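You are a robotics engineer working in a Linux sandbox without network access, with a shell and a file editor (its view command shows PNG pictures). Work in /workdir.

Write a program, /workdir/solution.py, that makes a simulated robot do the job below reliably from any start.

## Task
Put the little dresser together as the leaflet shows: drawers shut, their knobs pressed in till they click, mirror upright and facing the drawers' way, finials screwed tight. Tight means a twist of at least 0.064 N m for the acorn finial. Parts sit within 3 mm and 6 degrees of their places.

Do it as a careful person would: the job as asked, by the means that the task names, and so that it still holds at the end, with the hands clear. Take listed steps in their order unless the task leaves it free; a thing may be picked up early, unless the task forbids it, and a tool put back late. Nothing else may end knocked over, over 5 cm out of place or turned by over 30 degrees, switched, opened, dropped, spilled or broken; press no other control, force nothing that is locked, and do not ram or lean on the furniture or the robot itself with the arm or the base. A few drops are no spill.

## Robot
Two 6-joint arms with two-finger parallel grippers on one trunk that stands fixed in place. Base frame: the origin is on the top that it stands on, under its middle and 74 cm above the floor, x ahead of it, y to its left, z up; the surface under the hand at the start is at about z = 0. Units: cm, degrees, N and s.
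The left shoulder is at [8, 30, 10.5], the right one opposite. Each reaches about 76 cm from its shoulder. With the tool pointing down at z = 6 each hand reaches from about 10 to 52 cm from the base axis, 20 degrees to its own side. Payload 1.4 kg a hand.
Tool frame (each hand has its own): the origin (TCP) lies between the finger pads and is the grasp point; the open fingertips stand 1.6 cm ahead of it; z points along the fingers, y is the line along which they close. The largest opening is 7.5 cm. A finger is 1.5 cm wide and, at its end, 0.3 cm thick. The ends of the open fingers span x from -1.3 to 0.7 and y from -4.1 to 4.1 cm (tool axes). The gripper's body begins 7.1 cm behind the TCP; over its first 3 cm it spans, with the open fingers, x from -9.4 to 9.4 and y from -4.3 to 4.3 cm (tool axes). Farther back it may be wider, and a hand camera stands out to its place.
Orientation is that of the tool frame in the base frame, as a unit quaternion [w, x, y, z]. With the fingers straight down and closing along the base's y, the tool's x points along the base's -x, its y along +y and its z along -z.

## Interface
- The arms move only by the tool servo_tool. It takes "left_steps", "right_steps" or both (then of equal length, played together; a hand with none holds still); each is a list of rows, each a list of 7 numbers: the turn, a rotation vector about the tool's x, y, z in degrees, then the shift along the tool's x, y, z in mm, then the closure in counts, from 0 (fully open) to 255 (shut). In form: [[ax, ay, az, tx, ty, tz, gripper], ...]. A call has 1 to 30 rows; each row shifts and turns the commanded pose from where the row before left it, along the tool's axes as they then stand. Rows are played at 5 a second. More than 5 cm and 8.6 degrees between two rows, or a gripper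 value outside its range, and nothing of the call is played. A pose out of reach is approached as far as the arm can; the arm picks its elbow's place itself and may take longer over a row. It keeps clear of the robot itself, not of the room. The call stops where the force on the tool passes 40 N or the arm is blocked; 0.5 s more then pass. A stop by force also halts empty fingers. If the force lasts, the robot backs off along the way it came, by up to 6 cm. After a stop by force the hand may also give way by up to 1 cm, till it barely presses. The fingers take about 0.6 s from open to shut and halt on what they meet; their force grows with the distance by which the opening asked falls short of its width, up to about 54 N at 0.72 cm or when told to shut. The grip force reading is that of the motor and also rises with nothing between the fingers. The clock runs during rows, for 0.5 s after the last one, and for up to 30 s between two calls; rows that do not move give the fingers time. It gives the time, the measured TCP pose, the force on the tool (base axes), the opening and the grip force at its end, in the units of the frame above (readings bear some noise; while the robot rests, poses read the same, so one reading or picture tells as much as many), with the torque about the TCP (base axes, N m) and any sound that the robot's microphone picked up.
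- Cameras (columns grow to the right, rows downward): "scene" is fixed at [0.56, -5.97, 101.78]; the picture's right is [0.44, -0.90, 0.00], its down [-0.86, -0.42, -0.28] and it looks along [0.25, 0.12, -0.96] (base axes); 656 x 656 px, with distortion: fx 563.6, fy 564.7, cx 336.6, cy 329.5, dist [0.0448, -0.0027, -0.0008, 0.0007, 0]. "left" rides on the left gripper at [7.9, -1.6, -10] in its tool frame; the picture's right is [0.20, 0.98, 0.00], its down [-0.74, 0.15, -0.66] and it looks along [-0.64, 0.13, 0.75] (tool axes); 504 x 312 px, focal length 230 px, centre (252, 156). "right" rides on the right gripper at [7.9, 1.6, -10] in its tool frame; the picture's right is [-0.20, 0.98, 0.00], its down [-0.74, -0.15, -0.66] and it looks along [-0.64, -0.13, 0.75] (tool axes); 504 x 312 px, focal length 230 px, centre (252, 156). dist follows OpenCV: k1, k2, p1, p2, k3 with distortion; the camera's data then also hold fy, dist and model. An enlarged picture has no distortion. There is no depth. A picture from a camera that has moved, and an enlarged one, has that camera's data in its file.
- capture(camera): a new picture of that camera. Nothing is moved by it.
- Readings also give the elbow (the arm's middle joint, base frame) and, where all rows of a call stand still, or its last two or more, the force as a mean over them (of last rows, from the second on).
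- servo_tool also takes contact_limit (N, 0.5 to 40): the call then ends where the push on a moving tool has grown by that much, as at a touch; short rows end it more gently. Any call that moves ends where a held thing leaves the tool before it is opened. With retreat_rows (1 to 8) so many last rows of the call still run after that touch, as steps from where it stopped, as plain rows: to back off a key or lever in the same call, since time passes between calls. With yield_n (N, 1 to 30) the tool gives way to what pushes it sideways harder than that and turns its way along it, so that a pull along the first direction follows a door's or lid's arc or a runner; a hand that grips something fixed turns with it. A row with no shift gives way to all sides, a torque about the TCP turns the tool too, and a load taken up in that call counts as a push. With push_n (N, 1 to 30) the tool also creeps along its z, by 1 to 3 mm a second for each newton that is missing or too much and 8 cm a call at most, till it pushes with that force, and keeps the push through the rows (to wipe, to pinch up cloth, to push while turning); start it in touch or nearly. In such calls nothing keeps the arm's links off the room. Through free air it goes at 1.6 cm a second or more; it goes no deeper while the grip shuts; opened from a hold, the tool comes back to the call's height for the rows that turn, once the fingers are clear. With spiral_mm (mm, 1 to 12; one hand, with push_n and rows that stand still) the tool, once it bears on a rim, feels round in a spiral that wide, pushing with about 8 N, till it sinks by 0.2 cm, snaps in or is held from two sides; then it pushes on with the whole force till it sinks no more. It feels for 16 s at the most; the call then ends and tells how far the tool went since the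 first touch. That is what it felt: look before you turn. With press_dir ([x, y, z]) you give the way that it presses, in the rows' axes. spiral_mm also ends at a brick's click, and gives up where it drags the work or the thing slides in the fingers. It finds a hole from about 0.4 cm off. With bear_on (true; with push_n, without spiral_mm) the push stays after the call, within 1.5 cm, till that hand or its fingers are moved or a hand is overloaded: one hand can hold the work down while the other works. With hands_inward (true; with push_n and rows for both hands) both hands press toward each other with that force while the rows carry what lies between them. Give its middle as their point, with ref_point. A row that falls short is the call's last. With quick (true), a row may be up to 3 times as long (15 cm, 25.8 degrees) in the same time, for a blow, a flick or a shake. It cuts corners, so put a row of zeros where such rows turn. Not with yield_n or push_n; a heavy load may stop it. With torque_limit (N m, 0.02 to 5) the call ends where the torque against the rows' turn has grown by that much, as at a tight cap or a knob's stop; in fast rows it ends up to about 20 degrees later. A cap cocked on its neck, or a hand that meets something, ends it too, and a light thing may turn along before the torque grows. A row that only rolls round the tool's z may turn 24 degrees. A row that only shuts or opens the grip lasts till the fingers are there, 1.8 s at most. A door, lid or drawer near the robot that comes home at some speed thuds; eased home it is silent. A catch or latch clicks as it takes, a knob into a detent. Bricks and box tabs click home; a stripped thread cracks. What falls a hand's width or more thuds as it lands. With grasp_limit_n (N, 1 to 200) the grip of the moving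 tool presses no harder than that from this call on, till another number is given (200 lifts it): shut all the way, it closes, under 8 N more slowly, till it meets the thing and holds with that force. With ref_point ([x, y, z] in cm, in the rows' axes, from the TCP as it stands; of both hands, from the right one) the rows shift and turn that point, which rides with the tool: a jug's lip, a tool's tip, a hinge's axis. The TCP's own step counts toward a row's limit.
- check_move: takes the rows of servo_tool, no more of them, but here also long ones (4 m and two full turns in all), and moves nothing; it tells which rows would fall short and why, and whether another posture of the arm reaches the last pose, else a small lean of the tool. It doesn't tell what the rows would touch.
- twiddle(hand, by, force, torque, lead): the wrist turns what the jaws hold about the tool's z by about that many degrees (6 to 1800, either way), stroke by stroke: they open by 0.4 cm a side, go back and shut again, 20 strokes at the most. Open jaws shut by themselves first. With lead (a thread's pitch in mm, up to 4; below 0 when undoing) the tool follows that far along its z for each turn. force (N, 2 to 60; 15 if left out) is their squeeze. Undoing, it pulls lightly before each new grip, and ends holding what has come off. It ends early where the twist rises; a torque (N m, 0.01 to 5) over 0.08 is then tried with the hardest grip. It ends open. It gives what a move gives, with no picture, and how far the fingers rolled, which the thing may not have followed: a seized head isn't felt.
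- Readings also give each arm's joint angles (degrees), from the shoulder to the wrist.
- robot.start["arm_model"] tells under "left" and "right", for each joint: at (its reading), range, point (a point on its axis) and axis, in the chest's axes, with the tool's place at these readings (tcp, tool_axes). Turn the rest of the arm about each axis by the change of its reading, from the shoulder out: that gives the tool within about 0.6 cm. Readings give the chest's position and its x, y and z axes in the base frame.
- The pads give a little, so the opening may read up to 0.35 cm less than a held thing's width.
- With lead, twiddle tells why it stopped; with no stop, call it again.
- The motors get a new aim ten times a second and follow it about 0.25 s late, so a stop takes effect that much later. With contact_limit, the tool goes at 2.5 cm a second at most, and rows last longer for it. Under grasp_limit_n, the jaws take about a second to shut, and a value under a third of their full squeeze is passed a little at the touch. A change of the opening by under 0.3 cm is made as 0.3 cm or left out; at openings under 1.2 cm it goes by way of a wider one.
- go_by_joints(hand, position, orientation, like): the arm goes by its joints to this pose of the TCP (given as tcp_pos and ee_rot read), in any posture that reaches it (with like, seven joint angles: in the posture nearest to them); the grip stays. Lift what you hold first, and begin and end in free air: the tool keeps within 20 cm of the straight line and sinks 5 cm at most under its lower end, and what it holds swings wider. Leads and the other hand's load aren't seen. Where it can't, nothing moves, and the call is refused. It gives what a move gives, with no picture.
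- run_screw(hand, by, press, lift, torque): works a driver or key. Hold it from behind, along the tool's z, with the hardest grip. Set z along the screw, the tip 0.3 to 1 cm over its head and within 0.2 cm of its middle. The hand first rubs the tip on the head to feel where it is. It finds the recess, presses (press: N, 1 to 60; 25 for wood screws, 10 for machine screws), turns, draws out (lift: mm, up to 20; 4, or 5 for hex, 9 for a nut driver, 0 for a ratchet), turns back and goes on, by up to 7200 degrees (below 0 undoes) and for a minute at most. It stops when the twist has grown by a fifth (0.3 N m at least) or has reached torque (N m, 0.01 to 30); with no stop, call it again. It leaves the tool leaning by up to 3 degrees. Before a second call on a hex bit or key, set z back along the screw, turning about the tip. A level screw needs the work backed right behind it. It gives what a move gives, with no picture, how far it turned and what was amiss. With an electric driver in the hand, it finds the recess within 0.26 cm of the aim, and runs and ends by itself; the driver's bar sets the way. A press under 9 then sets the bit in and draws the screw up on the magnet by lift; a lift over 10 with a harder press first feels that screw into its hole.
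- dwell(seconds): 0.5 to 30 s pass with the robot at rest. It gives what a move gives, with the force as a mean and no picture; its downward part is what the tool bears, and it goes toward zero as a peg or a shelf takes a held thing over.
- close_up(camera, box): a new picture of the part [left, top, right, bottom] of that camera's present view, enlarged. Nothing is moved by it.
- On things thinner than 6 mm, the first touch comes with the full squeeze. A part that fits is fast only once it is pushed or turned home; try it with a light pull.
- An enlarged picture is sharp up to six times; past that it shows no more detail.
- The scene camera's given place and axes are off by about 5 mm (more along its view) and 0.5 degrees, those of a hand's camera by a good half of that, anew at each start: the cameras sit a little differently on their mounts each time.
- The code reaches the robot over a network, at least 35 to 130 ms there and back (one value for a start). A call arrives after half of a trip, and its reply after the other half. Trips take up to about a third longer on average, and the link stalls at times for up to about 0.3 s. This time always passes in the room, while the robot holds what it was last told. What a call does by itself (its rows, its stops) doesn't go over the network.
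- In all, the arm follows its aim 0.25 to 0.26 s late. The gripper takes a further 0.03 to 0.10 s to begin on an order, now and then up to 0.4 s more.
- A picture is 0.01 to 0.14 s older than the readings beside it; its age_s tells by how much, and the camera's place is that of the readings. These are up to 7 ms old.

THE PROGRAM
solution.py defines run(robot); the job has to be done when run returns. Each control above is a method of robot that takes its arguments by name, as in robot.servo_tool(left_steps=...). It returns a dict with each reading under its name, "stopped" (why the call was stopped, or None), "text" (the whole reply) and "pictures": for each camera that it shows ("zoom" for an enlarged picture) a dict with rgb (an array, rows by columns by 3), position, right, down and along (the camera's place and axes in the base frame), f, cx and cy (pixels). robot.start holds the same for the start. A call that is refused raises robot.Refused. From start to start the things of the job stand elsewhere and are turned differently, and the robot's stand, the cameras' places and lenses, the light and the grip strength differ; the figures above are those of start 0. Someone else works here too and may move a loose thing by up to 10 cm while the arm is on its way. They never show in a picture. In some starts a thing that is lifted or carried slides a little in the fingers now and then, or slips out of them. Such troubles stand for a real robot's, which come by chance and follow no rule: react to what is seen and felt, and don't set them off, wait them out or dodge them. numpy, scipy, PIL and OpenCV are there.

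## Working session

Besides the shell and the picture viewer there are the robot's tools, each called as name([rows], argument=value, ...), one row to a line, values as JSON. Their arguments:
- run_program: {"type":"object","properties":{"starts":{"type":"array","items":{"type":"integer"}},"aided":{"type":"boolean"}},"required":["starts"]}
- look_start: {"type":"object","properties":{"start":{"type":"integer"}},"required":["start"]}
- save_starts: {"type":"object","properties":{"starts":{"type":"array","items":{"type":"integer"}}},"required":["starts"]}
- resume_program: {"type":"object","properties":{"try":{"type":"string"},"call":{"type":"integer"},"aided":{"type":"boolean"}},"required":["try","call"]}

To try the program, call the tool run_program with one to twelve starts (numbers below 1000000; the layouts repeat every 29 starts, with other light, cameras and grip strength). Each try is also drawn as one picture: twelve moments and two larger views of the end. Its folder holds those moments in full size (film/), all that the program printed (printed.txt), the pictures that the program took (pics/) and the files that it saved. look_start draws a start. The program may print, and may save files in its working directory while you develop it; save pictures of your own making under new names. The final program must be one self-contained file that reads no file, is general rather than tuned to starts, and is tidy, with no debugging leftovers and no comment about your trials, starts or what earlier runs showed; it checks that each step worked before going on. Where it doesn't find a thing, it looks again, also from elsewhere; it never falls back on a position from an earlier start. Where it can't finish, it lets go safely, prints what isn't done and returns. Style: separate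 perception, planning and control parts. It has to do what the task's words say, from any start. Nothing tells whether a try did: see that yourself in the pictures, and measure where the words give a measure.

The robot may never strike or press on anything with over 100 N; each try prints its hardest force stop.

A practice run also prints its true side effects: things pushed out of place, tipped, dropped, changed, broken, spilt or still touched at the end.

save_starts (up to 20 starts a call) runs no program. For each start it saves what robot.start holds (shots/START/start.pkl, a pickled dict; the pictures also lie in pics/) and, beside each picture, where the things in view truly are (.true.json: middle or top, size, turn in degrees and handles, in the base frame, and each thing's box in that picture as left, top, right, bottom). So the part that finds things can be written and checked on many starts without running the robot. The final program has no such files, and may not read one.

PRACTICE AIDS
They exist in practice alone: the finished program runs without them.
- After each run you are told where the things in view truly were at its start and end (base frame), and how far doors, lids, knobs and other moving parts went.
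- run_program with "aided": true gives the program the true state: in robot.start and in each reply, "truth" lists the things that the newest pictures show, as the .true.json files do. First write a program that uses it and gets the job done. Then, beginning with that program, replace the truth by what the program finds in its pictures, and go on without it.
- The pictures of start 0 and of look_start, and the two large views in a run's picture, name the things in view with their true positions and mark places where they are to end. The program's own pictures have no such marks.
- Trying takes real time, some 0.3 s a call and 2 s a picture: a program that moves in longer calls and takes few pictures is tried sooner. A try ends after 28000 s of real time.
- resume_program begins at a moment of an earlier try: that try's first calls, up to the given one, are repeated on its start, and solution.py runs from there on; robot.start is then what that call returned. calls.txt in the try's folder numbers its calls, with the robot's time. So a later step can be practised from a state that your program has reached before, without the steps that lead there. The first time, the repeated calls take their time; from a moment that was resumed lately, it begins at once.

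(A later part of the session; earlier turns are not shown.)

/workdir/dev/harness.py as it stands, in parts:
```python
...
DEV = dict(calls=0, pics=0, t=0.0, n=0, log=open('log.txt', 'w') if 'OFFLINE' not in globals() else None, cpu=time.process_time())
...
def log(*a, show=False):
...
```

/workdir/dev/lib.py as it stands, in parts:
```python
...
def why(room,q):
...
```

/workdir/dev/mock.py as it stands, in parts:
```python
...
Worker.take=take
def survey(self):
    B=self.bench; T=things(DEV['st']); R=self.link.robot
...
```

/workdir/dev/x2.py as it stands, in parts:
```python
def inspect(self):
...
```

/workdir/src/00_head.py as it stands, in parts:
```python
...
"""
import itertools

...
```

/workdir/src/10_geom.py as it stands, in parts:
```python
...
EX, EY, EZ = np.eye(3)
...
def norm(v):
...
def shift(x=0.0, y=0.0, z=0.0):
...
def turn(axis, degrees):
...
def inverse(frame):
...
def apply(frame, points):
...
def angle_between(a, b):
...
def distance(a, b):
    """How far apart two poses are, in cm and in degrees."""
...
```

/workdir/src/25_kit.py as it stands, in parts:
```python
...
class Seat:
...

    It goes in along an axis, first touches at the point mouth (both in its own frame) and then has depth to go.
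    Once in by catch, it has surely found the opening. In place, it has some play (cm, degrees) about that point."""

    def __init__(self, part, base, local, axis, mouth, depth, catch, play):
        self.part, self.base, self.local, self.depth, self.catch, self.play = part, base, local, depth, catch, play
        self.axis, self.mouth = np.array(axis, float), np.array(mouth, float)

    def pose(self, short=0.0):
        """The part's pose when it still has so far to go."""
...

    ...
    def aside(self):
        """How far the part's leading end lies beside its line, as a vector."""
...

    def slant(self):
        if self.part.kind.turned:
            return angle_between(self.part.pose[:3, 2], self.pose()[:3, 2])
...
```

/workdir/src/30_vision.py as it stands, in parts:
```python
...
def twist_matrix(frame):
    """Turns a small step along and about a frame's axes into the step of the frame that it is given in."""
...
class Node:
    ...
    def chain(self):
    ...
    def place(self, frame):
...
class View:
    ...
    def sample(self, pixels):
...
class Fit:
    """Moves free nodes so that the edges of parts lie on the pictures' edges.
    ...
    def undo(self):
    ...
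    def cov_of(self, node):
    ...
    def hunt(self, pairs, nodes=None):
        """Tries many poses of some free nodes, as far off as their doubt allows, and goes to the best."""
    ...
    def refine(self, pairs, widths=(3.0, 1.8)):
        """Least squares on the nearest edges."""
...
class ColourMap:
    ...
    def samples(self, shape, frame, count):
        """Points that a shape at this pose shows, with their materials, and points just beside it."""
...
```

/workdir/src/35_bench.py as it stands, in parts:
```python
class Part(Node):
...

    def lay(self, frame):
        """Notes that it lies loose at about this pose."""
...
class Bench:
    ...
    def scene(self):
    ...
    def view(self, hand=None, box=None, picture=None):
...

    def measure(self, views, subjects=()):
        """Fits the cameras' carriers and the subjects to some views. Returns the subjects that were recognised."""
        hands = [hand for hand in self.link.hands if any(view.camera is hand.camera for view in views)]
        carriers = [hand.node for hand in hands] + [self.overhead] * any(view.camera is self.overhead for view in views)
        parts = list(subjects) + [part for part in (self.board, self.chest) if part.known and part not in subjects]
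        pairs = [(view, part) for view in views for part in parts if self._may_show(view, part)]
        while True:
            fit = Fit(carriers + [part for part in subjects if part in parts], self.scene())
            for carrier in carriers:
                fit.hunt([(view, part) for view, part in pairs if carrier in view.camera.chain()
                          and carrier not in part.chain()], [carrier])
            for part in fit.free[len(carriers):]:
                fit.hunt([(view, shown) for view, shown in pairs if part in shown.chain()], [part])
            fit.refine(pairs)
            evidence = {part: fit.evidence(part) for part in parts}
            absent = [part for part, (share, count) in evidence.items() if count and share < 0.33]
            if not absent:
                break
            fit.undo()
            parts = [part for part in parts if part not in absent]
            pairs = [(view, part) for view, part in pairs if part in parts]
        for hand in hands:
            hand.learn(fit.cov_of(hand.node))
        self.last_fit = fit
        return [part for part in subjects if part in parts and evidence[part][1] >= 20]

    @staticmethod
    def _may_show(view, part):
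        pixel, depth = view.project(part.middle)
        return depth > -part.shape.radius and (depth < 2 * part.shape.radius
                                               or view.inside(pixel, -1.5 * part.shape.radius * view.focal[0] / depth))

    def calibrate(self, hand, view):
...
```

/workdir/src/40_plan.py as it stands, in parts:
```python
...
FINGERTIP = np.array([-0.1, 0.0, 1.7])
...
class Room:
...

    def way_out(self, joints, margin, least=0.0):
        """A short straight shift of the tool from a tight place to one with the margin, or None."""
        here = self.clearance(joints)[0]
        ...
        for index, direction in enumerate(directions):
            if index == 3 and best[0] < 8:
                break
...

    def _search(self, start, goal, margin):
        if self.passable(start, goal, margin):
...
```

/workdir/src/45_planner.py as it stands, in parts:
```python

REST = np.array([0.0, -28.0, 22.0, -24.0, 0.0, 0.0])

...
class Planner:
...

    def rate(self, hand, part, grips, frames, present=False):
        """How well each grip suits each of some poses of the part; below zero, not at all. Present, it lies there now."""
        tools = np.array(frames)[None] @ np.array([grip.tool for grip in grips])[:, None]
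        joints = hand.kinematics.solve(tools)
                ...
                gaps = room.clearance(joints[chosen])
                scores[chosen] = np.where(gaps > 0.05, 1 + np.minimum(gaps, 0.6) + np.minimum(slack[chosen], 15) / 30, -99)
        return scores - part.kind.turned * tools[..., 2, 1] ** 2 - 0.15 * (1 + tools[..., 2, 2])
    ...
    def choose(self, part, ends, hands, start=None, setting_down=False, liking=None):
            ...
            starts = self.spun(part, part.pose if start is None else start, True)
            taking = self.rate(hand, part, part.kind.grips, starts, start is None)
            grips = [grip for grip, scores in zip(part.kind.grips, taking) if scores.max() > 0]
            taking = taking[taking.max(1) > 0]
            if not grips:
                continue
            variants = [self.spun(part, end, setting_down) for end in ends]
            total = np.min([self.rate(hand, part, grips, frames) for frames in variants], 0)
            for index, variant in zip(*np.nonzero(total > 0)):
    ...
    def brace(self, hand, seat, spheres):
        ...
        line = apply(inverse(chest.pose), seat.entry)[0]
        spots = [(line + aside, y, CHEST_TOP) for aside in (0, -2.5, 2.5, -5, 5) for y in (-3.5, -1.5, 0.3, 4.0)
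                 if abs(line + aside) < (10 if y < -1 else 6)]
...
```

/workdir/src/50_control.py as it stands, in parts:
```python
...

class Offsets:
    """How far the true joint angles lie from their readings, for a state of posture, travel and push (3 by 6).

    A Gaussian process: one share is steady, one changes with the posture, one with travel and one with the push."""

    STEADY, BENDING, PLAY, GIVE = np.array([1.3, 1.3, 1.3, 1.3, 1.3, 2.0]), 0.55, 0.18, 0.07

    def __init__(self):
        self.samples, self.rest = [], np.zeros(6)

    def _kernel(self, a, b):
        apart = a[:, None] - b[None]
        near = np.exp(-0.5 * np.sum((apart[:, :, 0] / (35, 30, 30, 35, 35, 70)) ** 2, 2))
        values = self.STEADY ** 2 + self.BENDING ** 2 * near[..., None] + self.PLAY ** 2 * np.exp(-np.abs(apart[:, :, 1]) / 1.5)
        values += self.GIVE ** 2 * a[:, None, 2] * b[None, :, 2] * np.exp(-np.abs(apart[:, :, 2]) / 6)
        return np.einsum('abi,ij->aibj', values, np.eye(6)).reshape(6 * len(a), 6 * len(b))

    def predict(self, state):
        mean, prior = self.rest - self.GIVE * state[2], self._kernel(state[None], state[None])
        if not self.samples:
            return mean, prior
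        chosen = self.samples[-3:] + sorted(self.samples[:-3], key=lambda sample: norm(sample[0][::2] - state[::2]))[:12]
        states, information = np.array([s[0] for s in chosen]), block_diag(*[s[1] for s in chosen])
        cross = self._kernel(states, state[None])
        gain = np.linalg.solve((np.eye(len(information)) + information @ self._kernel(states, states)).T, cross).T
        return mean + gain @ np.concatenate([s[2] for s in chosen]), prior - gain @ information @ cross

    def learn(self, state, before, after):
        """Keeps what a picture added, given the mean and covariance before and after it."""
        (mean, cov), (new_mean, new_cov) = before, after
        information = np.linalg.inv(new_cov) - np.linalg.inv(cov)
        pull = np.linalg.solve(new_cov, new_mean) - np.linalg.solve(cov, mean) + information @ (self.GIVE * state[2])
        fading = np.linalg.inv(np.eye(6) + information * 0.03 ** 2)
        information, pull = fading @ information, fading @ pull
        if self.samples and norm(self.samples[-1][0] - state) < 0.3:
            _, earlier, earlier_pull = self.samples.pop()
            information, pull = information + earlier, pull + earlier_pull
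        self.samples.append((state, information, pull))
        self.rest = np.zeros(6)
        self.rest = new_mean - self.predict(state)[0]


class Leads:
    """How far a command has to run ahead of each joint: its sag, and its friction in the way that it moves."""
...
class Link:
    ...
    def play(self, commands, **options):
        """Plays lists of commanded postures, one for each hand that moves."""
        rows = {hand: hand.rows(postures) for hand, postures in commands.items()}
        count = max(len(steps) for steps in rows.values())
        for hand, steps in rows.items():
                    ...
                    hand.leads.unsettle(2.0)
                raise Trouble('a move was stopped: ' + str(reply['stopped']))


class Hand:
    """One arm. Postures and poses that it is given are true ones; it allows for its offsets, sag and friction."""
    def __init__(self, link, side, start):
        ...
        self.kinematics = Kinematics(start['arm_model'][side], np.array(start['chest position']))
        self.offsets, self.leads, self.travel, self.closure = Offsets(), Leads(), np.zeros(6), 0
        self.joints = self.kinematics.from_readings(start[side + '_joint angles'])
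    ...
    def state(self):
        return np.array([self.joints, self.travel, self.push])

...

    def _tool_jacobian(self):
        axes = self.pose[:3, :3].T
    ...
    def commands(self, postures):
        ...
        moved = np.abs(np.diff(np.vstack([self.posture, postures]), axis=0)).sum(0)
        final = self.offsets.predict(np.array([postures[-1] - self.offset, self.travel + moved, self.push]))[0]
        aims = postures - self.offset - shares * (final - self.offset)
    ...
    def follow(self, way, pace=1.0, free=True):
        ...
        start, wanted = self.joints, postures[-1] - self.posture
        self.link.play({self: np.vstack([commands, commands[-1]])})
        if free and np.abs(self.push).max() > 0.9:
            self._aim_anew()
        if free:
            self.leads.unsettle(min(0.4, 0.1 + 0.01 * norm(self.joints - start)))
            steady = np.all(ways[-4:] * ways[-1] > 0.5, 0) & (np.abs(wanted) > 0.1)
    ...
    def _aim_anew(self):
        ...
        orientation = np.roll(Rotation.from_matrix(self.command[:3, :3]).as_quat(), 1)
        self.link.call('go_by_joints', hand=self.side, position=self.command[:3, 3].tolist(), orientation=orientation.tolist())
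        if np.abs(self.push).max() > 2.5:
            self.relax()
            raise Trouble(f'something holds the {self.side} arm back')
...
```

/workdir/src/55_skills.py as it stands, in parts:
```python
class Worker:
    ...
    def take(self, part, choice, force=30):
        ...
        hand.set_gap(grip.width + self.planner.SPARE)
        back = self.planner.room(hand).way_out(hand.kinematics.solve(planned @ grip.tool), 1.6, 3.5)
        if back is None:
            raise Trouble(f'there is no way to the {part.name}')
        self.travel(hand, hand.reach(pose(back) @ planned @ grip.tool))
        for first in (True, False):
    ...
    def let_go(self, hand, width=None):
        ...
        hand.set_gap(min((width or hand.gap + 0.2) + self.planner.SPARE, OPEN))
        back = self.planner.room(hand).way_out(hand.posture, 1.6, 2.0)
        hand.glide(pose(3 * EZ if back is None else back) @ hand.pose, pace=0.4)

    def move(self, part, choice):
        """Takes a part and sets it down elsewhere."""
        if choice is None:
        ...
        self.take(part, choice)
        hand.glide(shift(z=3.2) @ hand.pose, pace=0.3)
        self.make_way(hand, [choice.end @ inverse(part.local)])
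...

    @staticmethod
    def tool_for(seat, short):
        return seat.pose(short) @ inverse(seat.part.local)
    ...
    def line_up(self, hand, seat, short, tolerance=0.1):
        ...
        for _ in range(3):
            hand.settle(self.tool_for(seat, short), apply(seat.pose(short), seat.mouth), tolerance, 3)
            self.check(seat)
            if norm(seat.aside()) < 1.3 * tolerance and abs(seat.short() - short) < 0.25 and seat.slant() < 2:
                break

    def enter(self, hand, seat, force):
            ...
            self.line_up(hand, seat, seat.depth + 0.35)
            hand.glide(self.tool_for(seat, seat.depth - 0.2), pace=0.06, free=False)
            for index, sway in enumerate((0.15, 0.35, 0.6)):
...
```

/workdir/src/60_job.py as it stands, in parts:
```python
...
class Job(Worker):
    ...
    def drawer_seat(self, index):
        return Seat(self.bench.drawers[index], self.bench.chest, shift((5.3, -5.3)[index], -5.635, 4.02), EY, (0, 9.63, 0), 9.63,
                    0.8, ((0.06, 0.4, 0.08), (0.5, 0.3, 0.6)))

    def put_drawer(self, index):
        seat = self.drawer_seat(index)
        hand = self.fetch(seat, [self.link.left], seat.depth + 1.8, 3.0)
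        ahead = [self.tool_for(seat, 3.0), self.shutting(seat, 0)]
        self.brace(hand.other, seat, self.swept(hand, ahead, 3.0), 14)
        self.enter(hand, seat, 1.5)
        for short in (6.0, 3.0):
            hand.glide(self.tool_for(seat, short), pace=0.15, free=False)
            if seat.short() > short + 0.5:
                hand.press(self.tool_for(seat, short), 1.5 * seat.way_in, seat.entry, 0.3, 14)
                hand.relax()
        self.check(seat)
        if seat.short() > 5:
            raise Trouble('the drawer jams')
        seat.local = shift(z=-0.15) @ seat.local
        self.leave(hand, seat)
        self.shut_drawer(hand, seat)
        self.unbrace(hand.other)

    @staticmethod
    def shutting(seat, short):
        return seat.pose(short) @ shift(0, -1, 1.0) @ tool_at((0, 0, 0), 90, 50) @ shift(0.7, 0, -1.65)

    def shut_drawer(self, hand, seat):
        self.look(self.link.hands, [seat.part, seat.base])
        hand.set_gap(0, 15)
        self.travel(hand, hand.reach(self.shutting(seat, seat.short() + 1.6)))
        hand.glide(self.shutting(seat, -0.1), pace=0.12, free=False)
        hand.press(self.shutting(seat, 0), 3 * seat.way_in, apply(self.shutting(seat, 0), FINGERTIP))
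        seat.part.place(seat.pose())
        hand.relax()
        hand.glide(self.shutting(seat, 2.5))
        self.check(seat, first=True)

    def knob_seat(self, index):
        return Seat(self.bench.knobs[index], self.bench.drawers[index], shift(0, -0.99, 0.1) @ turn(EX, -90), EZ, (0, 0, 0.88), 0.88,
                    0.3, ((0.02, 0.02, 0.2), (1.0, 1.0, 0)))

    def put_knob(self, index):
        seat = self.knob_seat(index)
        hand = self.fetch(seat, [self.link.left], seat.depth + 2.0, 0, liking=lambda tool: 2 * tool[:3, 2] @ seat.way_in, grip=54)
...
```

```bash
cd /workdir && python3 - <<'E'
import re
def sub(f,a,b,n=1):
    t=open(f).read(); assert t.count(a)>=1,(f,a); open(f,'w').write(t.replace(a,b) if n==0 else t.replace(a,b,n))
f='src/50_control.py'; t=open(f).read()
a=t.index('class Offsets:'); b=t.index('class Leads:')
t=t[:a]+'''class Offsets:
    """How far the true joint angles lie from their readings, in a state of posture, travel and push.

    A Gaussian process with shares for the joints' zeros, the arm's footing, bending, play and give under load."""

    ZEROS, BENDING, PLAY, GIVE = np.array([1.5, 1.5, 1.5, 1.5, 1.5, 2.0]), 0.33, 0.13, 0.07
    FOOTING = np.r_[0.65, 0.65, 0.5, np.radians([0.5, 0.5, 0.5])]

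    def __init__(self, kinematics):
        self.kinematics, self.samples, self.rest = kinematics, [], np.zeros(6)

    def state(self, joints, travel, push):
        """Rows of joint values: the three given, then what each error of the footing amounts to."""
        lever = pose(self.kinematics.points[0] - self.kinematics.forward(joints)[:3, 3])
        footing = np.linalg.lstsq(self.kinematics.jacobian(joints), twist_matrix(lever) * self.FOOTING, rcond=1e-3)[0]
        return np.vstack([joints, travel, push, footing.T])

    def _kernel(self, a, b):
        apart = a[:, None, :3] - b[None, :, :3]
        near = np.exp(-0.5 * np.sum((apart[:, :, 0] / (35, 30, 30, 35, 35, 70)) ** 2, 2))
        values = self.ZEROS ** 2 + self.BENDING ** 2 * near[..., None] + self.PLAY ** 2 * np.exp(-np.abs(apart[:, :, 1]) / 1.5)
        values += self.GIVE ** 2 * a[:, None, 2] * b[None, :, 2] * np.exp(-np.abs(apart[:, :, 2]) / 6)
        blocks = np.einsum('abi,ij->aibj', values, np.eye(6)) + np.einsum('aki,bkj->aibj', a[:, 3:], b[:, 3:])
        return blocks.reshape(6 * len(a), 6 * len(b))

    def predict(self, state):
        mean, prior = self.rest - self.GIVE * state[2], self._kernel(state[None], state[None])
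        if not self.samples:
            return mean, prior
        cross = self._kernel(state[None], self.states)
        return mean + cross @ self.weights, prior - cross @ self.precision @ cross.T

    def learn(self, state, before, after):
        """Keeps what a picture added, given the mean and covariance before and after it."""
        (mean, cov), (new_mean, new_cov) = before, after
        information = np.linalg.inv(new_cov) - np.linalg.inv(cov)
        pull = np.linalg.solve(new_cov, new_mean) - np.linalg.solve(cov, mean) + information @ (self.GIVE * state[2])
        fading = np.linalg.inv(np.eye(6) + information * 0.03 ** 2)
        information, pull = fading @ information, fading @ pull
        if self.samples and norm(self.samples[-1][0][:3] - state[:3]) < 0.3:
            _, earlier, earlier_pull = self.samples.pop()
            information, pull = information + earlier, pull + earlier_pull
        self.samples.append((state, information, pull))
        if len(self.samples) > 30:
            postures = np.array([sample[0][0] for sample in self.samples])
            self.samples.pop(int(np.argmin([np.abs(postures[i + 1:] - postures[i]).max(1).min() for i in range(26)])))
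        self.states, information = np.array([s[0] for s in self.samples]), block_diag(*[s[1] for s in self.samples])
        gain = np.linalg.inv(np.eye(len(information)) + information @ self._kernel(self.states, self.states))
        self.weights, self.precision = gain @ np.concatenate([s[2] for s in self.samples]), gain @ information
        self.rest = self.rest + new_mean - self.predict(state)[0]


'''+t[b:]
open(f,'w').write(t)
sub(f,"= Offsets(), Leads()","= Offsets(self.kinematics), Leads()")
sub(f,"return np.array([self.joints, self.travel, self.push])","return self.offsets.state(self.joints, self.travel, self.push)")
sub(f,"self.offsets.predict(np.array([postures[-1] - self.offset, self.travel + moved, self.push]))[0]","self.offsets.predict(self.offsets.state(postures[-1] - self.offset, self.travel + moved, self.push))[0]")
sub(f,'''        """Plays lists of commanded postures, one for each hand that moves."""
        rows = {hand: hand.rows(postures) for hand, postures in commands.items()}
''','''        """Plays lists of commanded postures, one for each hand that moves. Tells whether all were in reach."""
        rows, reached = {hand: hand.rows(postures) for hand, postures in commands.items()}, True
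''')
sub(f,'''                raise Trouble('a move was stopped: ' + str(reply['stopped']))
''','''                raise Trouble('a move was stopped: ' + str(reply['stopped']))
            reached &= 'out of reach' not in str(reply.get('text', ''))
        return reached
''')
sub(f,'''        self.link.play({self: np.vstack([commands, commands[-1]])})
        if free and np.abs(self.push).max() > 0.9:
            self._aim_anew()
        if free:
''','''        reached = self.link.play({self: np.vstack([commands, commands[-1]])})
        if free and np.abs(self.push).max() > (3.0 if reached else 0.9):
            self._aim_anew()
        if free:
''')
sub(f,'''        self.link.call('go_by_joints', hand=self.side, position=self.command[:3, 3].tolist(), orientation=orientation.tolist())
        if np.abs(self.push).max() > 2.5:
''','''        with contextlib.suppress(Trouble):
            self.link.call('go_by_joints', hand=self.side, position=self.command[:3, 3].tolist(), orientation=orientation.tolist())
        if np.abs(self.push).max() > 3.5:
''')
sub('src/00_head.py','import itertools','import contextlib\nimport itertools')
f='src/40_plan.py'
sub(f,'''    def way_out(self, joints, margin, least=0.0):
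        """A short straight shift of the tool from a tight place to one with the margin, or None."""''','''    def way_out(self, joints, margin, least=0.0, sideways=True):
        """A short straight shift of the tool from a tight place to one with the margin, or None."""''')
sub(f,"if index == 3 and best[0] < 8:","if index == 3 and (best[0] < 8 or not sideways):")
f='src/55_skills.py'
sub(f,"way_out(hand.kinematics.solve(planned @ grip.tool), 1.6, 3.5)","way_out(hand.kinematics.solve(planned @ grip.tool), 1.6, 3.5, False)")
sub(f,'''        back = self.planner.room(hand).way_out(hand.posture, 1.6, 2.0)
        hand.glide(pose(3 * EZ if back is None else back) @ hand.pose, pace=0.4)
''','''        room = self.planner.room(hand)
        backs = (room.way_out(hand.posture, margin, 2.0, False) for margin in (1.6, 0.7))
        hand.glide(pose(next((back for back in backs if back is not None), -4 * hand.pose[:3, 2])) @ hand.pose, pace=0.4)
''')
f='src/35_bench.py'; t=open(f).read()
a=t.index('    def measure('); b=t.index('    @staticmethod\n    def _may_show')
t=t[:a]+'''    def measure(self, views, subjects=()):
        """Fits the cameras' carriers and the subjects to some views. Returns the subjects that were recognised."""
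        hands = [hand for hand in self.link.hands if any(view.camera is hand.camera for view in views)]
        carriers = [hand.node for hand in hands] + [self.overhead] * any(view.camera is self.overhead for view in views)
        parts = list(subjects) + [part for part in (self.board, self.chest) if part.known and part not in subjects]
        widened = False
        while True:
            pairs = [(view, part) for view in views for part in parts if self._may_show(view, part)]
            fit = Fit(carriers + [part for part in subjects if part in parts], self.scene())
            for carrier in carriers:
                fit.hunt([(view, part) for view, part in pairs if carrier in view.camera.chain()
                          and carrier not in part.chain()], [carrier])
            for part in fit.free[len(carriers):]:
                fit.hunt([(view, shown) for view, shown in pairs if part in shown.chain()], [part])
            fit.refine(pairs)
            evidence = {part: fit.evidence(part) for part in parts}
            absent = [part for part, (share, count) in evidence.items() if count and share < 0.33]
            if not absent:
                break
            fit.undo()
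            if widened:
                parts = [part for part in parts if part not in absent]
            else:
                widened = True
                for hand in hands:
                    hand.distrust()
        for hand in hands:
            hand.learn(fit.cov_of(hand.node))
        self.last_fit = fit
        return [part for part in subjects if part in parts and evidence[part][1] >= 20]

'''+t[b:]
open(f,'w').write(t)
f='src/50_control.py'
sub(f,'''    def _tool_jacobian(self):''','''    def distrust(self):
        """Widens the doubt about its pose, until the next reading."""
        self.offset_cov, self.node.cov = 6 * self.offset_cov, 6 * self.node.cov

    def _tool_jacobian(self):''')
f='src/60_job.py'; t=open(f).read()
a=t.index('    def put_drawer('); b=t.index('    def knob_seat(')
t=t[:a]+'''    def put_drawer(self, index):
        seat = self.drawer_seat(index)
        hand = self.fetch(seat, [self.link.left], seat.depth + 1.8, 3.0)
        last, shutting = self.tool_for(seat, 3.0), pose((0, -1.5, 2.6), inverse(seat.part.local)[:3, :3])
        ahead = [last, shift(z=4.5) @ last, seat.pose() @ shutting]
        self.brace(hand.other, seat, self.swept(hand, ahead, 3.0), 14)
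        self.enter(hand, seat, 1.5)
        for short in (6.0, 3.0):
            hand.glide(self.tool_for(seat, short), pace=0.15, free=False)
            if seat.short() > short + 0.5:
                hand.press(self.tool_for(seat, short), 1.5 * seat.way_in, seat.entry, 0.3, 14)
                hand.relax()
        self.check(seat)
        if seat.short() > 5:
            raise Trouble('the drawer jams')
        seat.local = shift(z=-0.15) @ seat.local
        self.leave(hand, seat)
        self.shut_drawer(hand, seat, shutting)
        self.unbrace(hand.other)

    def shut_drawer(self, hand, seat, shutting):
        self.check(seat, first=True)
        before = seat.pose(seat.short() + 0.9) @ shutting
        above = shift(z=max(hand.pose[2, 3] - before[2, 3], 2.2)) @ before
        hand.glide(above)
        hand.set_gap(0, 15)
        hand.glide(before)
        hand.glide(seat.pose() @ shutting, pace=0.12, free=False)
        for force in (3, 7, 12):
            hand.press(seat.pose() @ shutting, force * seat.way_in, apply(seat.pose() @ shutting, FINGERTIP))
            seat.part.place(seat.pose(np.clip((seat.pose() @ shutting - hand.pose)[:3, 3] @ seat.way_in, 0, 3)))
            hand.relax()
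            self.check(seat, first=True)
            if seat.short() < 0.15:
                break
        hand.glide(seat.pose(1.5) @ shutting, shift(z=2.5) @ seat.pose(1.5) @ shutting)
        if seat.short() > 0.25:
            raise Trouble('the drawer would not shut')

'''+t[b:]
open(f,'w').write(t)
sub(f,"0.8, ((0.06, 0.4, 0.08), (0.5, 0.3, 0.6)))","0.8, ((0.06, 0.4, 0.08), (0.5, 0.3, 0.6)), shift(z=0.1) @ turn(EX, 1.5))")
f='src/25_kit.py'
sub(f,'''Once in by catch, it has surely found the opening. In place, it has some play (cm, degrees) about that point."""

    def __init__(self, part, base, local, axis, mouth, depth, catch, play):''','''Once in by catch, it has surely found the opening. In place, it has some play (cm, degrees) about that point.
    The bias is a small displacement about that point which helps it in."""

    def __init__(self, part, base, local, axis, mouth, depth, catch, play, bias=np.eye(4)):''')
sub(f,'''        self.axis, self.mouth = np.array(axis, float), np.array(mouth, float)
''','''        self.axis, self.mouth = np.array(axis, float), np.array(mouth, float)
        self.bias = pose(mouth) @ bias @ pose(-self.mouth)
''')
f='src/55_skills.py'
sub(f,'''            hand.settle(self.tool_for(seat, short), apply(seat.pose(short), seat.mouth), tolerance, 3)
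            self.check(seat)
            if norm(seat.aside()) < 1.3 * tolerance and abs(seat.short() - short) < 0.25 and seat.slant() < 2:
                break
''','''            aim = seat.pose(short) @ seat.bias
            hand.settle(aim @ inverse(seat.part.local), apply(aim, seat.mouth), tolerance, 3)
            self.check(seat)
            aim = seat.pose(short) @ seat.bias
            miss = apply(aim, seat.mouth) - apply(seat.part.pose, seat.mouth)
            if norm(np.cross(miss, seat.way_in)) < 1.3 * tolerance and norm(miss) < 0.25 and seat.part.angle_to(aim) < 2:
                break
''')
sub(f,"            hand.glide(self.tool_for(seat, seat.depth - 0.2), pace=0.06, free=False)","            hand.glide(seat.pose(seat.depth - 0.2) @ seat.bias @ inverse(seat.part.local), pace=0.06, free=False)")
f='src/25_kit.py'; t=open(f).read(); t=t[:t.index('\n    def slant')]; open(f,'w').write(t)
sub('src/35_bench.py','''    def lay(self, frame):''','''    def angle_to(self, frame):
        return angle_between(self.pose[:3, 2], frame[:3, 2]) if self.kind.turned else distance(self.pose, frame)[1]

    def lay(self, frame):''')
E
cd dev && time python3 mock.py 0 5 13 2>&1 | tail; cd .. && python3 dev/build.py
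```

```text
0 [18 36s] FAILED drawer0 Trouble('there is no room to hold the chest down')
[18 36s] end pics 5 cpu 3 wall 3
5 [94 208s] FAILED knob1 Trouble('there is no way to the knob')
[94 208s] end pics 46 cpu 3 wall 3
13 [19 45s] FAILED drawer0 Trouble('there is no room to hold the chest down')
[19 45s] end pics 5 cpu 2 wall 2
real	0m8.899s
user	0m8.721s
sys	0m0.320s
```

```bash
cd /workdir && cat > dev/ed.py <<'E'
def sub(f,a,b,n=1):
    f='/workdir/src/'+[x for x in __import__('os').listdir('/workdir/src') if x.startswith(f)][0] if len(f)==2 else f
    t=open(f).read(); assert t.count(a)>=1,(f,a); open(f,'w').write(t.replace(a,b) if n==0 else t.replace(a,b,n))
def cut(f,a,b,new):
    f='/workdir/src/'+[x for x in __import__('os').listdir('/workdir/src') if x.startswith(f)][0] if len(f)==2 else f
    t=open(f).read(); i=t.index(a); j=t.index(b,i) if b else len(t); open(f,'w').write(t[:i]+new+t[j:])
E
cd dev && cat > t17.py <<'E'
_w=Room.way_out
def wo(self,joints,margin,least=0.0,sideways=True):
    r=_w(self,joints,margin,least,sideways)
    if r is None:
        print('no way out',joints.round(0),margin,least); why(self,joints)
        back=-self.body.kinematics.forward(joints)[:3,2]
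        for d in (back,EZ): print(self.clearance(self._line(joints,np.arange(0.5,9,0.5)[:,None]*d)))
        why(self,self._line(joints,[5*EZ])[0])
    return r
Room.way_out=wo
E
python3 mock.py t17.py 5
```

```text
5 no way out [  8. -49.  74. -69.  -7.  -7.] 1.6 3.5
arm [2.5, 2.5, 2.5, 2.5, 2.5, 2.5, 2.5, 2.5, 2.5, 2.5, 2.5, 2.5, 2.5, 2.5] other [25.2] self [-7.4]
gripper [1.2, 2.5, 2.5, 2.5, 2.5, 2.5, 2.5, 2.5, 2.5, 2.5, 2.5, 2.5, 2.5, 2.5] other [24.3] self [0.3]
fingers [1.2, 2.5, 0.5, 2.5, 2.5, 2.5, 2.5, 0.7, 2.5, 2.5, 2.5, 2.5, 2.5, 2.5] other [25.4] self [10.1]
[ 0.29 -0.04 -0.46 -0.86 -1.34 -1.83 -2.31 -2.79 -3.27 -3.73 -4.19 -4.62 -5.01 -5.33 -5.51 -5.48 -5.26]
[ 0.66  0.34 -0.02 -0.37 -0.69 -0.99 -1.25 -1.48 -1.68 -1.82 -1.92 -1.96 -1.95 -1.89 -1.78 -1.62 -1.41]
arm [2.5, 2.5, 2.5, 2.5, 2.5, 2.5, 2.5, 2.5, 2.5, 2.5, 2.5, 2.5, 2.5, 2.5] other [25.5] self [-7.4]
gripper [2.5, 2.5, 2.5, 2.5, 2.5, 2.5, 2.5, 2.5, 2.5, 2.5, 2.5, 2.5, 2.5, 2.5] other [23.] self [-2.1]
fingers [2.5, 2.5, 2.5, 2.5, 2.5, 2.5, 2.5, 2.5, 2.5, 2.5, 2.5, 2.5, 2.5, 2.5] other [23.9] self [9.6]
[94 208s] FAILED knob1 Trouble('there is no way to the knob')
[94 208s] end pics 46 cpu 3 wall 3
```

```bash
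cd /workdir/dev && python3 - <<'E'
from ed import *
sub('40','''    def _search(self, start''','''    def retreat(self, joints, least):
        """The shift that draws the fingers off a thing, backward or upward."""
        backs = (self.way_out(joints, margin, least, False) for margin in (1.6, 0.8, 0.1))
        return next((back for back in backs if back is not None), -4 * self.body.kinematics.forward(joints)[:3, 2])

    def _search(self, start''')
cut('55',"        back = self.planner.room(hand).way_out(hand.kinematics.solve(planned","        self.travel(hand, hand.reach(pose(back)","        back = self.planner.room(hand).retreat(hand.kinematics.solve(planned @ grip.tool), 3.5)\n")
cut('55',"        room = self.planner.room(hand)\n        backs","\n    def move(","        hand.glide(pose(self.planner.room(hand).retreat(hand.posture, 2.0)) @ hand.pose, pace=0.4)\n")
sub('45','''            if not grips:
                continue
''','''            if not grips:
                continue
            taking = np.minimum(taking, self.rate(hand, part, grips, [shift(z=LIFT) @ frame for frame in starts], ample=1.6))
''')
sub('45',"    def rate(self, hand, part, grips, frames, present=False):","    def rate(self, hand, part, grips, frames, present=False, ample=0.6):")
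sub('45',"1 + np.minimum(gaps, 0.6) +","1 + 0.6 * np.minimum(gaps / ample, 1) +")
sub('45',"REST = np","LIFT = 3.2\nREST = np")
sub('55',"shift(z=3.2)","shift(z=LIFT)",0)
sub('45',"for aside in (0, -2.5, 2.5, -5, 5) for y","for aside in (0, -2.5, 2.5, -5, 5, -8, 8) for y")
E
time python3 mock.py t17.py 2>&1 | tail -40
```

```text
arm [2.5, 2.5, 2.5, 2.5, 2.5, 2.5, 2.5, 2.5, 2.5, 2.5, 2.5, 2.5, 2.5, 2.5] other [7.] self [-7.4]
gripper [2.5, 2.5, 2.5, 2.5, 2.5, 2.5, 2.5, 2.5, 2.5, 2.5, 2.5, 2.5, 2.5, 2.5] other [-0.4] self [23.5]
fingers [2.5, 2.5, 2.5, 1.6, 1.7, 2.5, 2.5, 2.5, 2.5, 2.5, 2.5, 2.5, 2.5, 2.5] other [1.] self [27.]
no way out [  5. -51.  74. -68.  -6.  -6.] 1.6 3.5
arm [2.5, 2.5, 2.5, 2.5, 2.5, 2.5, 2.5, 2.5, 2.5, 2.5, 2.5, 2.5, 2.5, 2.5] other [26.7] self [-7.4]
gripper [1.2, 2.5, 2.5, 2.5, 2.5, 2.5, 2.5, 2.5, 2.5, 2.5, 2.5, 2.5, 2.5, 2.5] other [26.3] self [-0.1]
fingers [1.2, 2.5, 0.5, 2.5, 2.5, 2.5, 2.5, 0.7, 2.5, 2.5, 2.5, 2.5, 2.5, 2.5] other [27.5] self [9.8]
[-0.09 -0.4  -0.83 -1.23 -1.62 -1.99 -2.45 -2.91 -3.36 -3.8  -4.21 -4.57 -4.88 -5.07 -5.12 -5.   -4.76]
[ 0.29  0.12 -0.26 -0.62 -0.96 -1.27 -1.55 -1.8  -2.01 -2.17 -2.27 -2.32 -2.32 -2.25 -2.13 -1.96 -1.74]
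arm [2.5, 2.5, 2.5, 2.5, 2.5, 2.5, 2.5, 2.5, 2.5, 2.5, 2.5, 2.5, 2.5, 2.5] other [26.9] self [-7.4]
gripper [2.5, 2.5, 2.5, 2.5, 2.5, 2.5, 2.5, 2.5, 2.5, 2.5, 2.5, 2.5, 2.5, 2.5] other [24.9] self [-2.5]
fingers [2.5, 2.5, 2.5, 2.5, 2.5, 2.5, 2.5, 2.5, 2.5, 2.5, 2.5, 2.5, 2.5, 2.5] other [25.8] self [9.3]
no way out [  5. -51.  74. -68.  -6.  -6.] 0.8 3.5
arm [2.5, 2.5, 2.5, 2.5, 2.5, 2.5, 2.5, 2.5, 2.5, 2.5, 2.5, 2.5, 2.5, 2.5] other [26.7] self [-7.4]
gripper [1.2, 2.5, 2.5, 2.5, 2.5, 2.5, 2.5, 2.5, 2.5, 2.5, 2.5, 2.5, 2.5, 2.5] other [26.3] self [-0.1]
fingers [1.2, 2.5, 0.5, 2.5, 2.5, 2.5, 2.5, 0.7, 2.5, 2.5, 2.5, 2.5, 2.5, 2.5] other [27.5] self [9.8]
[-0.09 -0.4  -0.83 -1.23 -1.62 -1.99 -2.45 -2.91 -3.36 -3.8  -4.21 -4.57 -4.88 -5.07 -5.12 -5.   -4.76]
[ 0.29  0.12 -0.26 -0.62 -0.96 -1.27 -1.55 -1.8  -2.01 -2.17 -2.27 -2.32 -2.32 -2.25 -2.13 -1.96 -1.74]
arm [2.5, 2.5, 2.5, 2.5, 2.5, 2.5, 2.5, 2.5, 2.5, 2.5, 2.5, 2.5, 2.5, 2.5] other [26.9] self [-7.4]
gripper [2.5, 2.5, 2.5, 2.5, 2.5, 2.5, 2.5, 2.5, 2.5, 2.5, 2.5, 2.5, 2.5, 2.5] other [24.9] self [-2.5]
fingers [2.5, 2.5, 2.5, 2.5, 2.5, 2.5, 2.5, 2.5, 2.5, 2.5, 2.5, 2.5, 2.5, 2.5] other [25.8] self [9.3]
no way out [  5. -51.  74. -68.  -6.  -6.] 0.1 3.5
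arm [2.5, 2.5, 2.5, 2.5, 2.5, 2.5, 2.5, 2.5, 2.5, 2.5, 2.5, 2.5, 2.5, 2.5] other [26.7] self [-7.4]
gripper [1.2, 2.5, 2.5, 2.5, 2.5, 2.5, 2.5, 2.5, 2.5, 2.5, 2.5, 2.5, 2.5, 2.5] other [26.3] self [-0.1]
fingers [1.2, 2.5, 0.5, 2.5, 2.5, 2.5, 2.5, 0.7, 2.5, 2.5, 2.5, 2.5, 2.5, 2.5] other [27.5] self [9.8]
[-0.09 -0.4  -0.83 -1.23 -1.62 -1.99 -2.45 -2.91 -3.36 -3.8  -4.21 -4.57 -4.88 -5.07 -5.12 -5.   -4.76]
[ 0.29  0.12 -0.26 -0.62 -0.96 -1.27 -1.55 -1.8  -2.01 -2.17 -2.27 -2.32 -2.32 -2.25 -2.13 -1.96 -1.74]
arm [2.5, 2.5, 2.5, 2.5, 2.5, 2.5, 2.5, 2.5, 2.5, 2.5, 2.5, 2.5, 2.5, 2.5] other [26.9] self [-7.4]
gripper [2.5, 2.5, 2.5, 2.5, 2.5, 2.5, 2.5, 2.5, 2.5, 2.5, 2.5, 2.5, 2.5, 2.5] other [24.9] self [-2.5]
fingers [2.5, 2.5, 2.5, 2.5, 2.5, 2.5, 2.5, 2.5, 2.5, 2.5, 2.5, 2.5, 2.5, 2.5] other [25.8] self [9.3]
no way out [-65.  -6.  43. -63.  38.  53.] 1.6 2.0
arm [2.5, 2.5, 2.5, 2.5, 2.5, 2.5, 2.5, 2.5, 2.5, 2.5, 2.5, 2.5, 2.5, 2.5] other [7.1] self [-7.4]
gripper [2.5, 2.5, 2.5, 2.5, 2.5, 2.5, 2.5, 2.5, 2.5, 2.5, 2.5, 2.5, 2.5, 2.5] other [3.2] self [16.8]
fingers [2.5, 2.5, 2.5, 1.4, 2.5, 0.4, 2.5, 0.7, 2.5, 2.5, 2.5, 2.5, 2.5, 2.5] other [3.2] self [18.7]
[ 0.75  0.75  0.75  0.75  0.87  1.18  0.87  0.51  0.16 -0.19 -0.55 -0.9  -1.25 -1.61 -1.96 -2.2  -1.87]
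[ 0.44  0.45  0.46  0.49  0.5   0.67  0.29 -0.06 -0.37 -0.64 -0.85 -0.98 -1.03 -0.99 -0.87 -0.67 -0.41]
arm [2.5, 2.5, 2.5, 2.5, 2.5, 2.5, 2.5, 2.5, 2.5, 2.5, 2.5, 2.5, 2.5, 2.5] other [7.6] self [-7.4]
gripper [2.5, 2.5, 2.5, 2.5, 2.5, 2.5, 2.5, 2.5, 2.5, 2.5, 2.5, 2.5, 2.5, 2.5] other [-0.3] self [16.5]
fingers [2.5, 2.5, 2.5, 2.0, 2.5, 2.1, 2.5, 2.5, 2.5, 2.5, 2.5, 2.5, 2.5, 2.5] other [0.9] self [18.9]
[119 280s] end pics 59 cpu 7 wall 7
real	1m0.626s
user	0m59.050s
sys	0m1.124s
```

```bash
cd /workdir/dev && python3 - <<'E'
from ed import *
cut('45',"            taking = self.rate(hand, part, part.kind.grips","            variants =",'''            taking = self.rate(hand, part, part.kind.grips, starts, start is None)
            usable = np.flatnonzero(taking.max(1) > 0)
            lifted = self.rate(hand, part, [part.kind.grips[i] for i in usable], [shift(z=LIFT) @ frame for frame in starts], ample=1.6)
            taking = np.minimum(taking[usable], lifted)
            grips, taking = [part.kind.grips[i] for i in usable[taking.max(1) > 0]], taking[taking.max(1) > 0]
''')
sub('45',"np.array([grip.tool for grip in grips])[:, None]","np.array([grip.tool for grip in grips]).reshape(-1, 1, 4, 4)")
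E
time python3 mock.py 2>&1 | tail -40
```

```text
0 [18 36s] FAILED drawer0 Trouble('there is no room to hold the chest down')
[18 36s] end pics 5 cpu 3 wall 3
1 [18 42s] FAILED drawer0 Trouble('there is no room to hold the chest down')
[18 42s] end pics 5 cpu 3 wall 3
2 [20 50s] FAILED drawer0 Trouble('there is no room to hold the chest down')
[20 50s] end pics 5 cpu 3 wall 3
3 [19 48s] FAILED drawer0 Trouble('there is no room to hold the chest down')
[19 48s] end pics 5 cpu 1 wall 1
4 [28 58s] FAILED drawer0 Trouble('there is no room to hold the chest down')
[28 58s] end pics 8 cpu 9 wall 9
5 [128 282s] end pics 62 cpu 5 wall 5
6 [21 60s] FAILED drawer0 Trouble('there is no room to hold the chest down')
[21 60s] end pics 5 cpu 3 wall 3
7 [29 65s] FAILED drawer0 Trouble('there is no room to hold the chest down')
[29 65s] end pics 8 cpu 3 wall 3
8 [19 47s] FAILED drawer0 Trouble('there is no room to hold the chest down')
[19 47s] end pics 5 cpu 3 wall 3
9 [71 165s] FAILED knob0 Trouble('the knob cannot be brought into reach')
[71 165s] end pics 33 cpu 2 wall 2
10 [19 50s] FAILED drawer0 Trouble('there is no room to hold the chest down')
[19 50s] end pics 5 cpu 1 wall 1
11 [17 32s] FAILED drawer0 Trouble('there is no room to hold the chest down')
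[17 32s] end pics 5 cpu 1 wall 1
12 [28 64s] FAILED drawer0 Trouble('there is no room to hold the chest down')
[28 64s] end pics 8 cpu 3 wall 3
13 [19 45s] FAILED drawer0 Trouble('there is no room to hold the chest down')
[19 45s] end pics 5 cpu 3 wall 3
14 [18 40s] FAILED drawer0 Trouble('there is no room to hold the chest down')
[18 40s] end pics 5 cpu 1 wall 1
15 [20 56s] FAILED drawer0 Trouble('there is no room to hold the chest down')
[20 56s] end pics 5 cpu 3 wall 3
16 [18 39s] FAILED drawer0 Trouble('there is no room to hold the chest down')
[18 39s] end pics 5 cpu 3 wall 3
17 [18 38s] FAILED drawer0 Trouble('there is no room to hold the chest down')
[18 38s] end pics 5 cpu 1 wall 1
18 [19 45s] FAILED drawer0 Trouble('there is no room to hold the chest down')
[19 45s] end pics 5 cpu 3 wall 3
19 [128 289s] end pics 62 cpu 8 wall 8
real	0m59.860s
user	0m58.669s
sys	0m1.078s
```

```bash
cd /workdir; grep -v '^ \|^Trace' runs/018_start13/log.txt | cut -c1-200 | sed -n '52,80p'; grep -n 'drawer' runs/018_start13/printed.txt | head; tail -5 runs/018_start13/calls.txt
```

```text
[48 88s]  check drawer in 1.43 aside [-0.03 -0.    0.08] turn [ 0.6 -0.   0.2]
[50 91s]   glide left want [ 3.37  2.21 -3.07  1.15 -0.56 -3.61] left [-0.03  0.72 -0.3  -0.28  1.14 -0.2 ] err [ 0.39 -0.07 -0.25]
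[51 94s]   glide left want [ 4.06  3.89 -4.75  0.99  1.14 -4.29] left [ 0.09  0.75 -0.33 -0.37  1.18 -0.15] err [ 0.48 -0.04 -0.28]
[52 97s]   press left [ 1.5 -0.1 -0. ] (0.3, 14) moved [ 0.67 -0.12 -0.12] turned [-0.6 -0.1  0.1]
[55 98s]   measure 2 drawer ev 0.83/199 mv 0.24/0.6 chest ev 0.84/244 mv 0.05/0.1 hands 0.23/0.4 0.05/0.1 cpu 0.3
[55 98s]  check drawer in 6.69 aside [ 0.31 -0.    0.04] turn [ 0.3 -0.  -0.2]
[57 101s]   gap left 3.07 None -> 3.15 0.1
[58 103s]   glide left want [ -2.38 -11.85   4.28   7.57   0.03   2.38] left [-0.29  0.42  0.   -0.12  0.14 -0.01] err [-0.06 -0.11 -0.2 ]
[60 103s]   measure 2 drawer ev 0.81/294 mv 0.60/1.2 chest ev 0.91/350 mv 0.03/0.1 hands 0.16/0.2 0.02/0.0 cpu 0.3
[61 106s]   gap left 0 15 -> 0.0 12.8
[63 109s]   glide right want [ 0.   -0.04 -4.48  4.53 -0.    0.  ] left [ 0.11 -0.13 -0.22 -0.63  0.01 -0.04] err [0.2  0.26 0.19]
[65 122s]  travel right to [ 27.62 -30.05  19.24] q [  0. -28.  22. -24.   0.   0.] left [ 0.47  0.   -0.21  0.31 -0.41  0.12] cpu 0.4
[67 130s]  travel left to [19.68  1.63  6.14] q [-82.   3.  33. -48.  49.  74.] left [ 0.09  0.45  0.02  0.12  0.62 -0.25] cpu 0.6
[68 135s]   glide left want [ 10.07   1.03   0.4  -11.23  -2.37 -14.33] left [ 0.2  -0.2   0.5  -0.56 -0.65  0.06] err [-0.05  0.01 -0.18]
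[69 137s]   press left [ 3.  -0.1 -0. ] () moved [0.38 0.08 0.15] turned [ 0.1 -1.1  0.7]
[71 140s]   glide left want [-4.99 -0.75  0.54  5.24  0.47  6.64] left [ 0.1  -0.05 -0.26 -0.36 -0.23 -0.06] err [ 0.06 -0.27  0.14]
[74 140s]   measure 3 drawer ev 0.81/277 mv 0.33/1.5 chest ev 0.69/352 mv 0.36/1.7 hands 0.75/1.8 0.76/1.7 cpu 0.5
[74 140s]  check drawer in 9.22 aside [ 0.01 -0.    0.07] turn [-0.5  0.1  0.3]
[74 140s] == drawer1
[74 140s] take drawer left z [-0.03 -0.09 -1.  ] x [ 0.01  1.   -0.09] depth 0.3 score 3.85
[75 142s]   gap left 2.9 None -> 2.9 0.1
[77 152s]  travel left to [33.25 27.04  8.65] q [-12.   4.  19. -22.  -5. -78.] left [ 0.12  0.59 -0.14 -0.19 -0.4  -0.03] cpu 0.1
[78 152s]   measure 1 drawer ev 0.87/320 mv 0.44/0.3 hands 0.39/0.6 0.00/0.0 cpu 0.2
[79 153s]   glide left want [-1.3   1.49  2.13 -2.8  -0.8   1.35] left [-0.36 -0.02  0.09  0.39  0.32  0.34] err [-0.23 -0.03 -0.01]
[80 153s]   measure 1 drawer ev 0.81/320 mv 0.02/0.0 hands 0.08/0.1 0.00/0.0 cpu 0.1
[81 155s]   glide left want [-0.68  1.86  4.7  -5.99  0.29  0.64] left [ 0.22 -0.11  0.24 -0.18  0.   -0.31] err [ 0.    0.12 -0.05]
[82 157s]   gap left 0 30 -> 1.47 28.6
[83 159s]   glide left want [-0.   -1.96 -5.4   7.37 -0.    0.  ] left [-0.09 -0.41 -0.4  -0.35 -0.    0.03] err [ 0.37 -0.13  0.33]
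[83 159s]   near limit left [-57.5  -8.2   7.2   0.1  -2.9 -37.9]
138 243.7 s servo_tool
139 250.3 s servo_tool
140 252.1 s servo_tool
141 252.2 s capture
142 252.2 s close_up
```

```bash
cd /workdir/dev && python3 - <<'E'
from ed import *
sub('60',"pose((0, -1.5, 2.6), inverse(seat.part.local)[:3, :3])","self.shutting(seat)")
sub('60',"    def shut_drawer(",'''    @staticmethod
    def shutting(seat):
        """The pose, in a drawer's frame, in which the shut fingers of the hand that holds it can push its front."""
        return shift(0, -1.25, 1.0) @ turn(EX, 25) @ pose(axes=inverse(seat.part.local)[:3, :3]) @ pose(-FINGERTIP)

    def shut_drawer(''')
t=open('mock.py').read()
t=t.replace("def survey(self):",'''_follow=Hand.follow
def follow(self,way,pace=1.0,free=True):
    P=DEV['job'].planner; room=P.room(self); B=P.bench
    room.obstacles=room.obstacles[:2]; g=room.clearance(paced(self.kinematics,np.vstack([self.posture,way]),1.0))
    if g.min()<0.4:
        import inspect; log('TIGHT',self.side,g.min().round(1),[f.function for f in inspect.stack()[1:9] if f.function not in ('_','<lambda>','glide','run','<module>')],show=True)
    return _follow(self,way,pace,free)
Hand.follow=follow
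def survey(self):''')
open('mock.py','w').write(t)
E
time python3 mock.py 2>&1 | tail -60
```

```text
0 [18 36s] FAILED drawer0 Trouble('there is no room to hold the chest down')
[18 36s] end pics 5 cpu 3 wall 3
1 [18 42s] FAILED drawer0 Trouble('there is no room to hold the chest down')
[18 42s] end pics 5 cpu 3 wall 3
2 [1 1s] TIGHT right -0.1 ['travel', 'take', 'take', 'set_chest']
[20 50s] FAILED drawer0 Trouble('there is no room to hold the chest down')
[20 50s] end pics 5 cpu 3 wall 3
3 [19 48s] FAILED drawer0 Trouble('there is no room to hold the chest down')
[19 48s] end pics 5 cpu 1 wall 1
4 [28 58s] FAILED drawer0 Trouble('there is no room to hold the chest down')
[28 58s] end pics 8 cpu 9 wall 9
5 [77 177s] TIGHT left 0.3 ['travel', 'fetch', 'put_knob']
[113 254s] TIGHT left 0.3 ['travel', 'fetch', 'put_knob']
[128 288s] end pics 62 cpu 5 wall 5
6 [1 1s] TIGHT right 0.1 ['travel', 'take', 'take', 'set_chest']
[21 60s] FAILED drawer0 Trouble('there is no room to hold the chest down')
[21 60s] end pics 5 cpu 3 wall 3
7 [29 65s] FAILED drawer0 Trouble('there is no room to hold the chest down')
[29 65s] end pics 8 cpu 3 wall 3
8 [19 47s] FAILED drawer0 Trouble('there is no room to hold the chest down')
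[19 47s] end pics 5 cpu 3 wall 3
9 [71 164s] FAILED knob0 Trouble('the knob cannot be brought into reach')
[71 164s] end pics 33 cpu 3 wall 3
10 [19 50s] FAILED drawer0 Trouble('there is no room to hold the chest down')
[19 50s] end pics 5 cpu 1 wall 1
11 [17 32s] FAILED drawer0 Trouble('there is no room to hold the chest down')
[17 32s] end pics 5 cpu 1 wall 1
12 [28 64s] FAILED drawer0 Trouble('there is no room to hold the chest down')
[28 64s] end pics 8 cpu 3 wall 3
13 [19 45s] FAILED drawer0 Trouble('there is no room to hold the chest down')
[19 45s] end pics 5 cpu 3 wall 3
14 [18 40s] FAILED drawer0 Trouble('there is no room to hold the chest down')
[18 40s] end pics 5 cpu 1 wall 1
15 [1 1s] TIGHT right -0.0 ['travel', 'take', 'take', 'set_chest']
[20 56s] FAILED drawer0 Trouble('there is no room to hold the chest down')
[20 56s] end pics 5 cpu 4 wall 4
16 [18 39s] FAILED drawer0 Trouble('there is no room to hold the chest down')
[18 39s] end pics 5 cpu 3 wall 3
17 [18 38s] FAILED drawer0 Trouble('there is no room to hold the chest down')
[18 38s] end pics 5 cpu 1 wall 1
18 [19 45s] FAILED drawer0 Trouble('there is no room to hold the chest down')
[19 45s] end pics 5 cpu 3 wall 3
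19 [77 180s] TIGHT left 0.2 ['travel', 'fetch', 'put_knob']
[127 287s] end pics 62 cpu 7 wall 7
real	1m3.068s
user	1m1.582s
sys	0m1.366s
```

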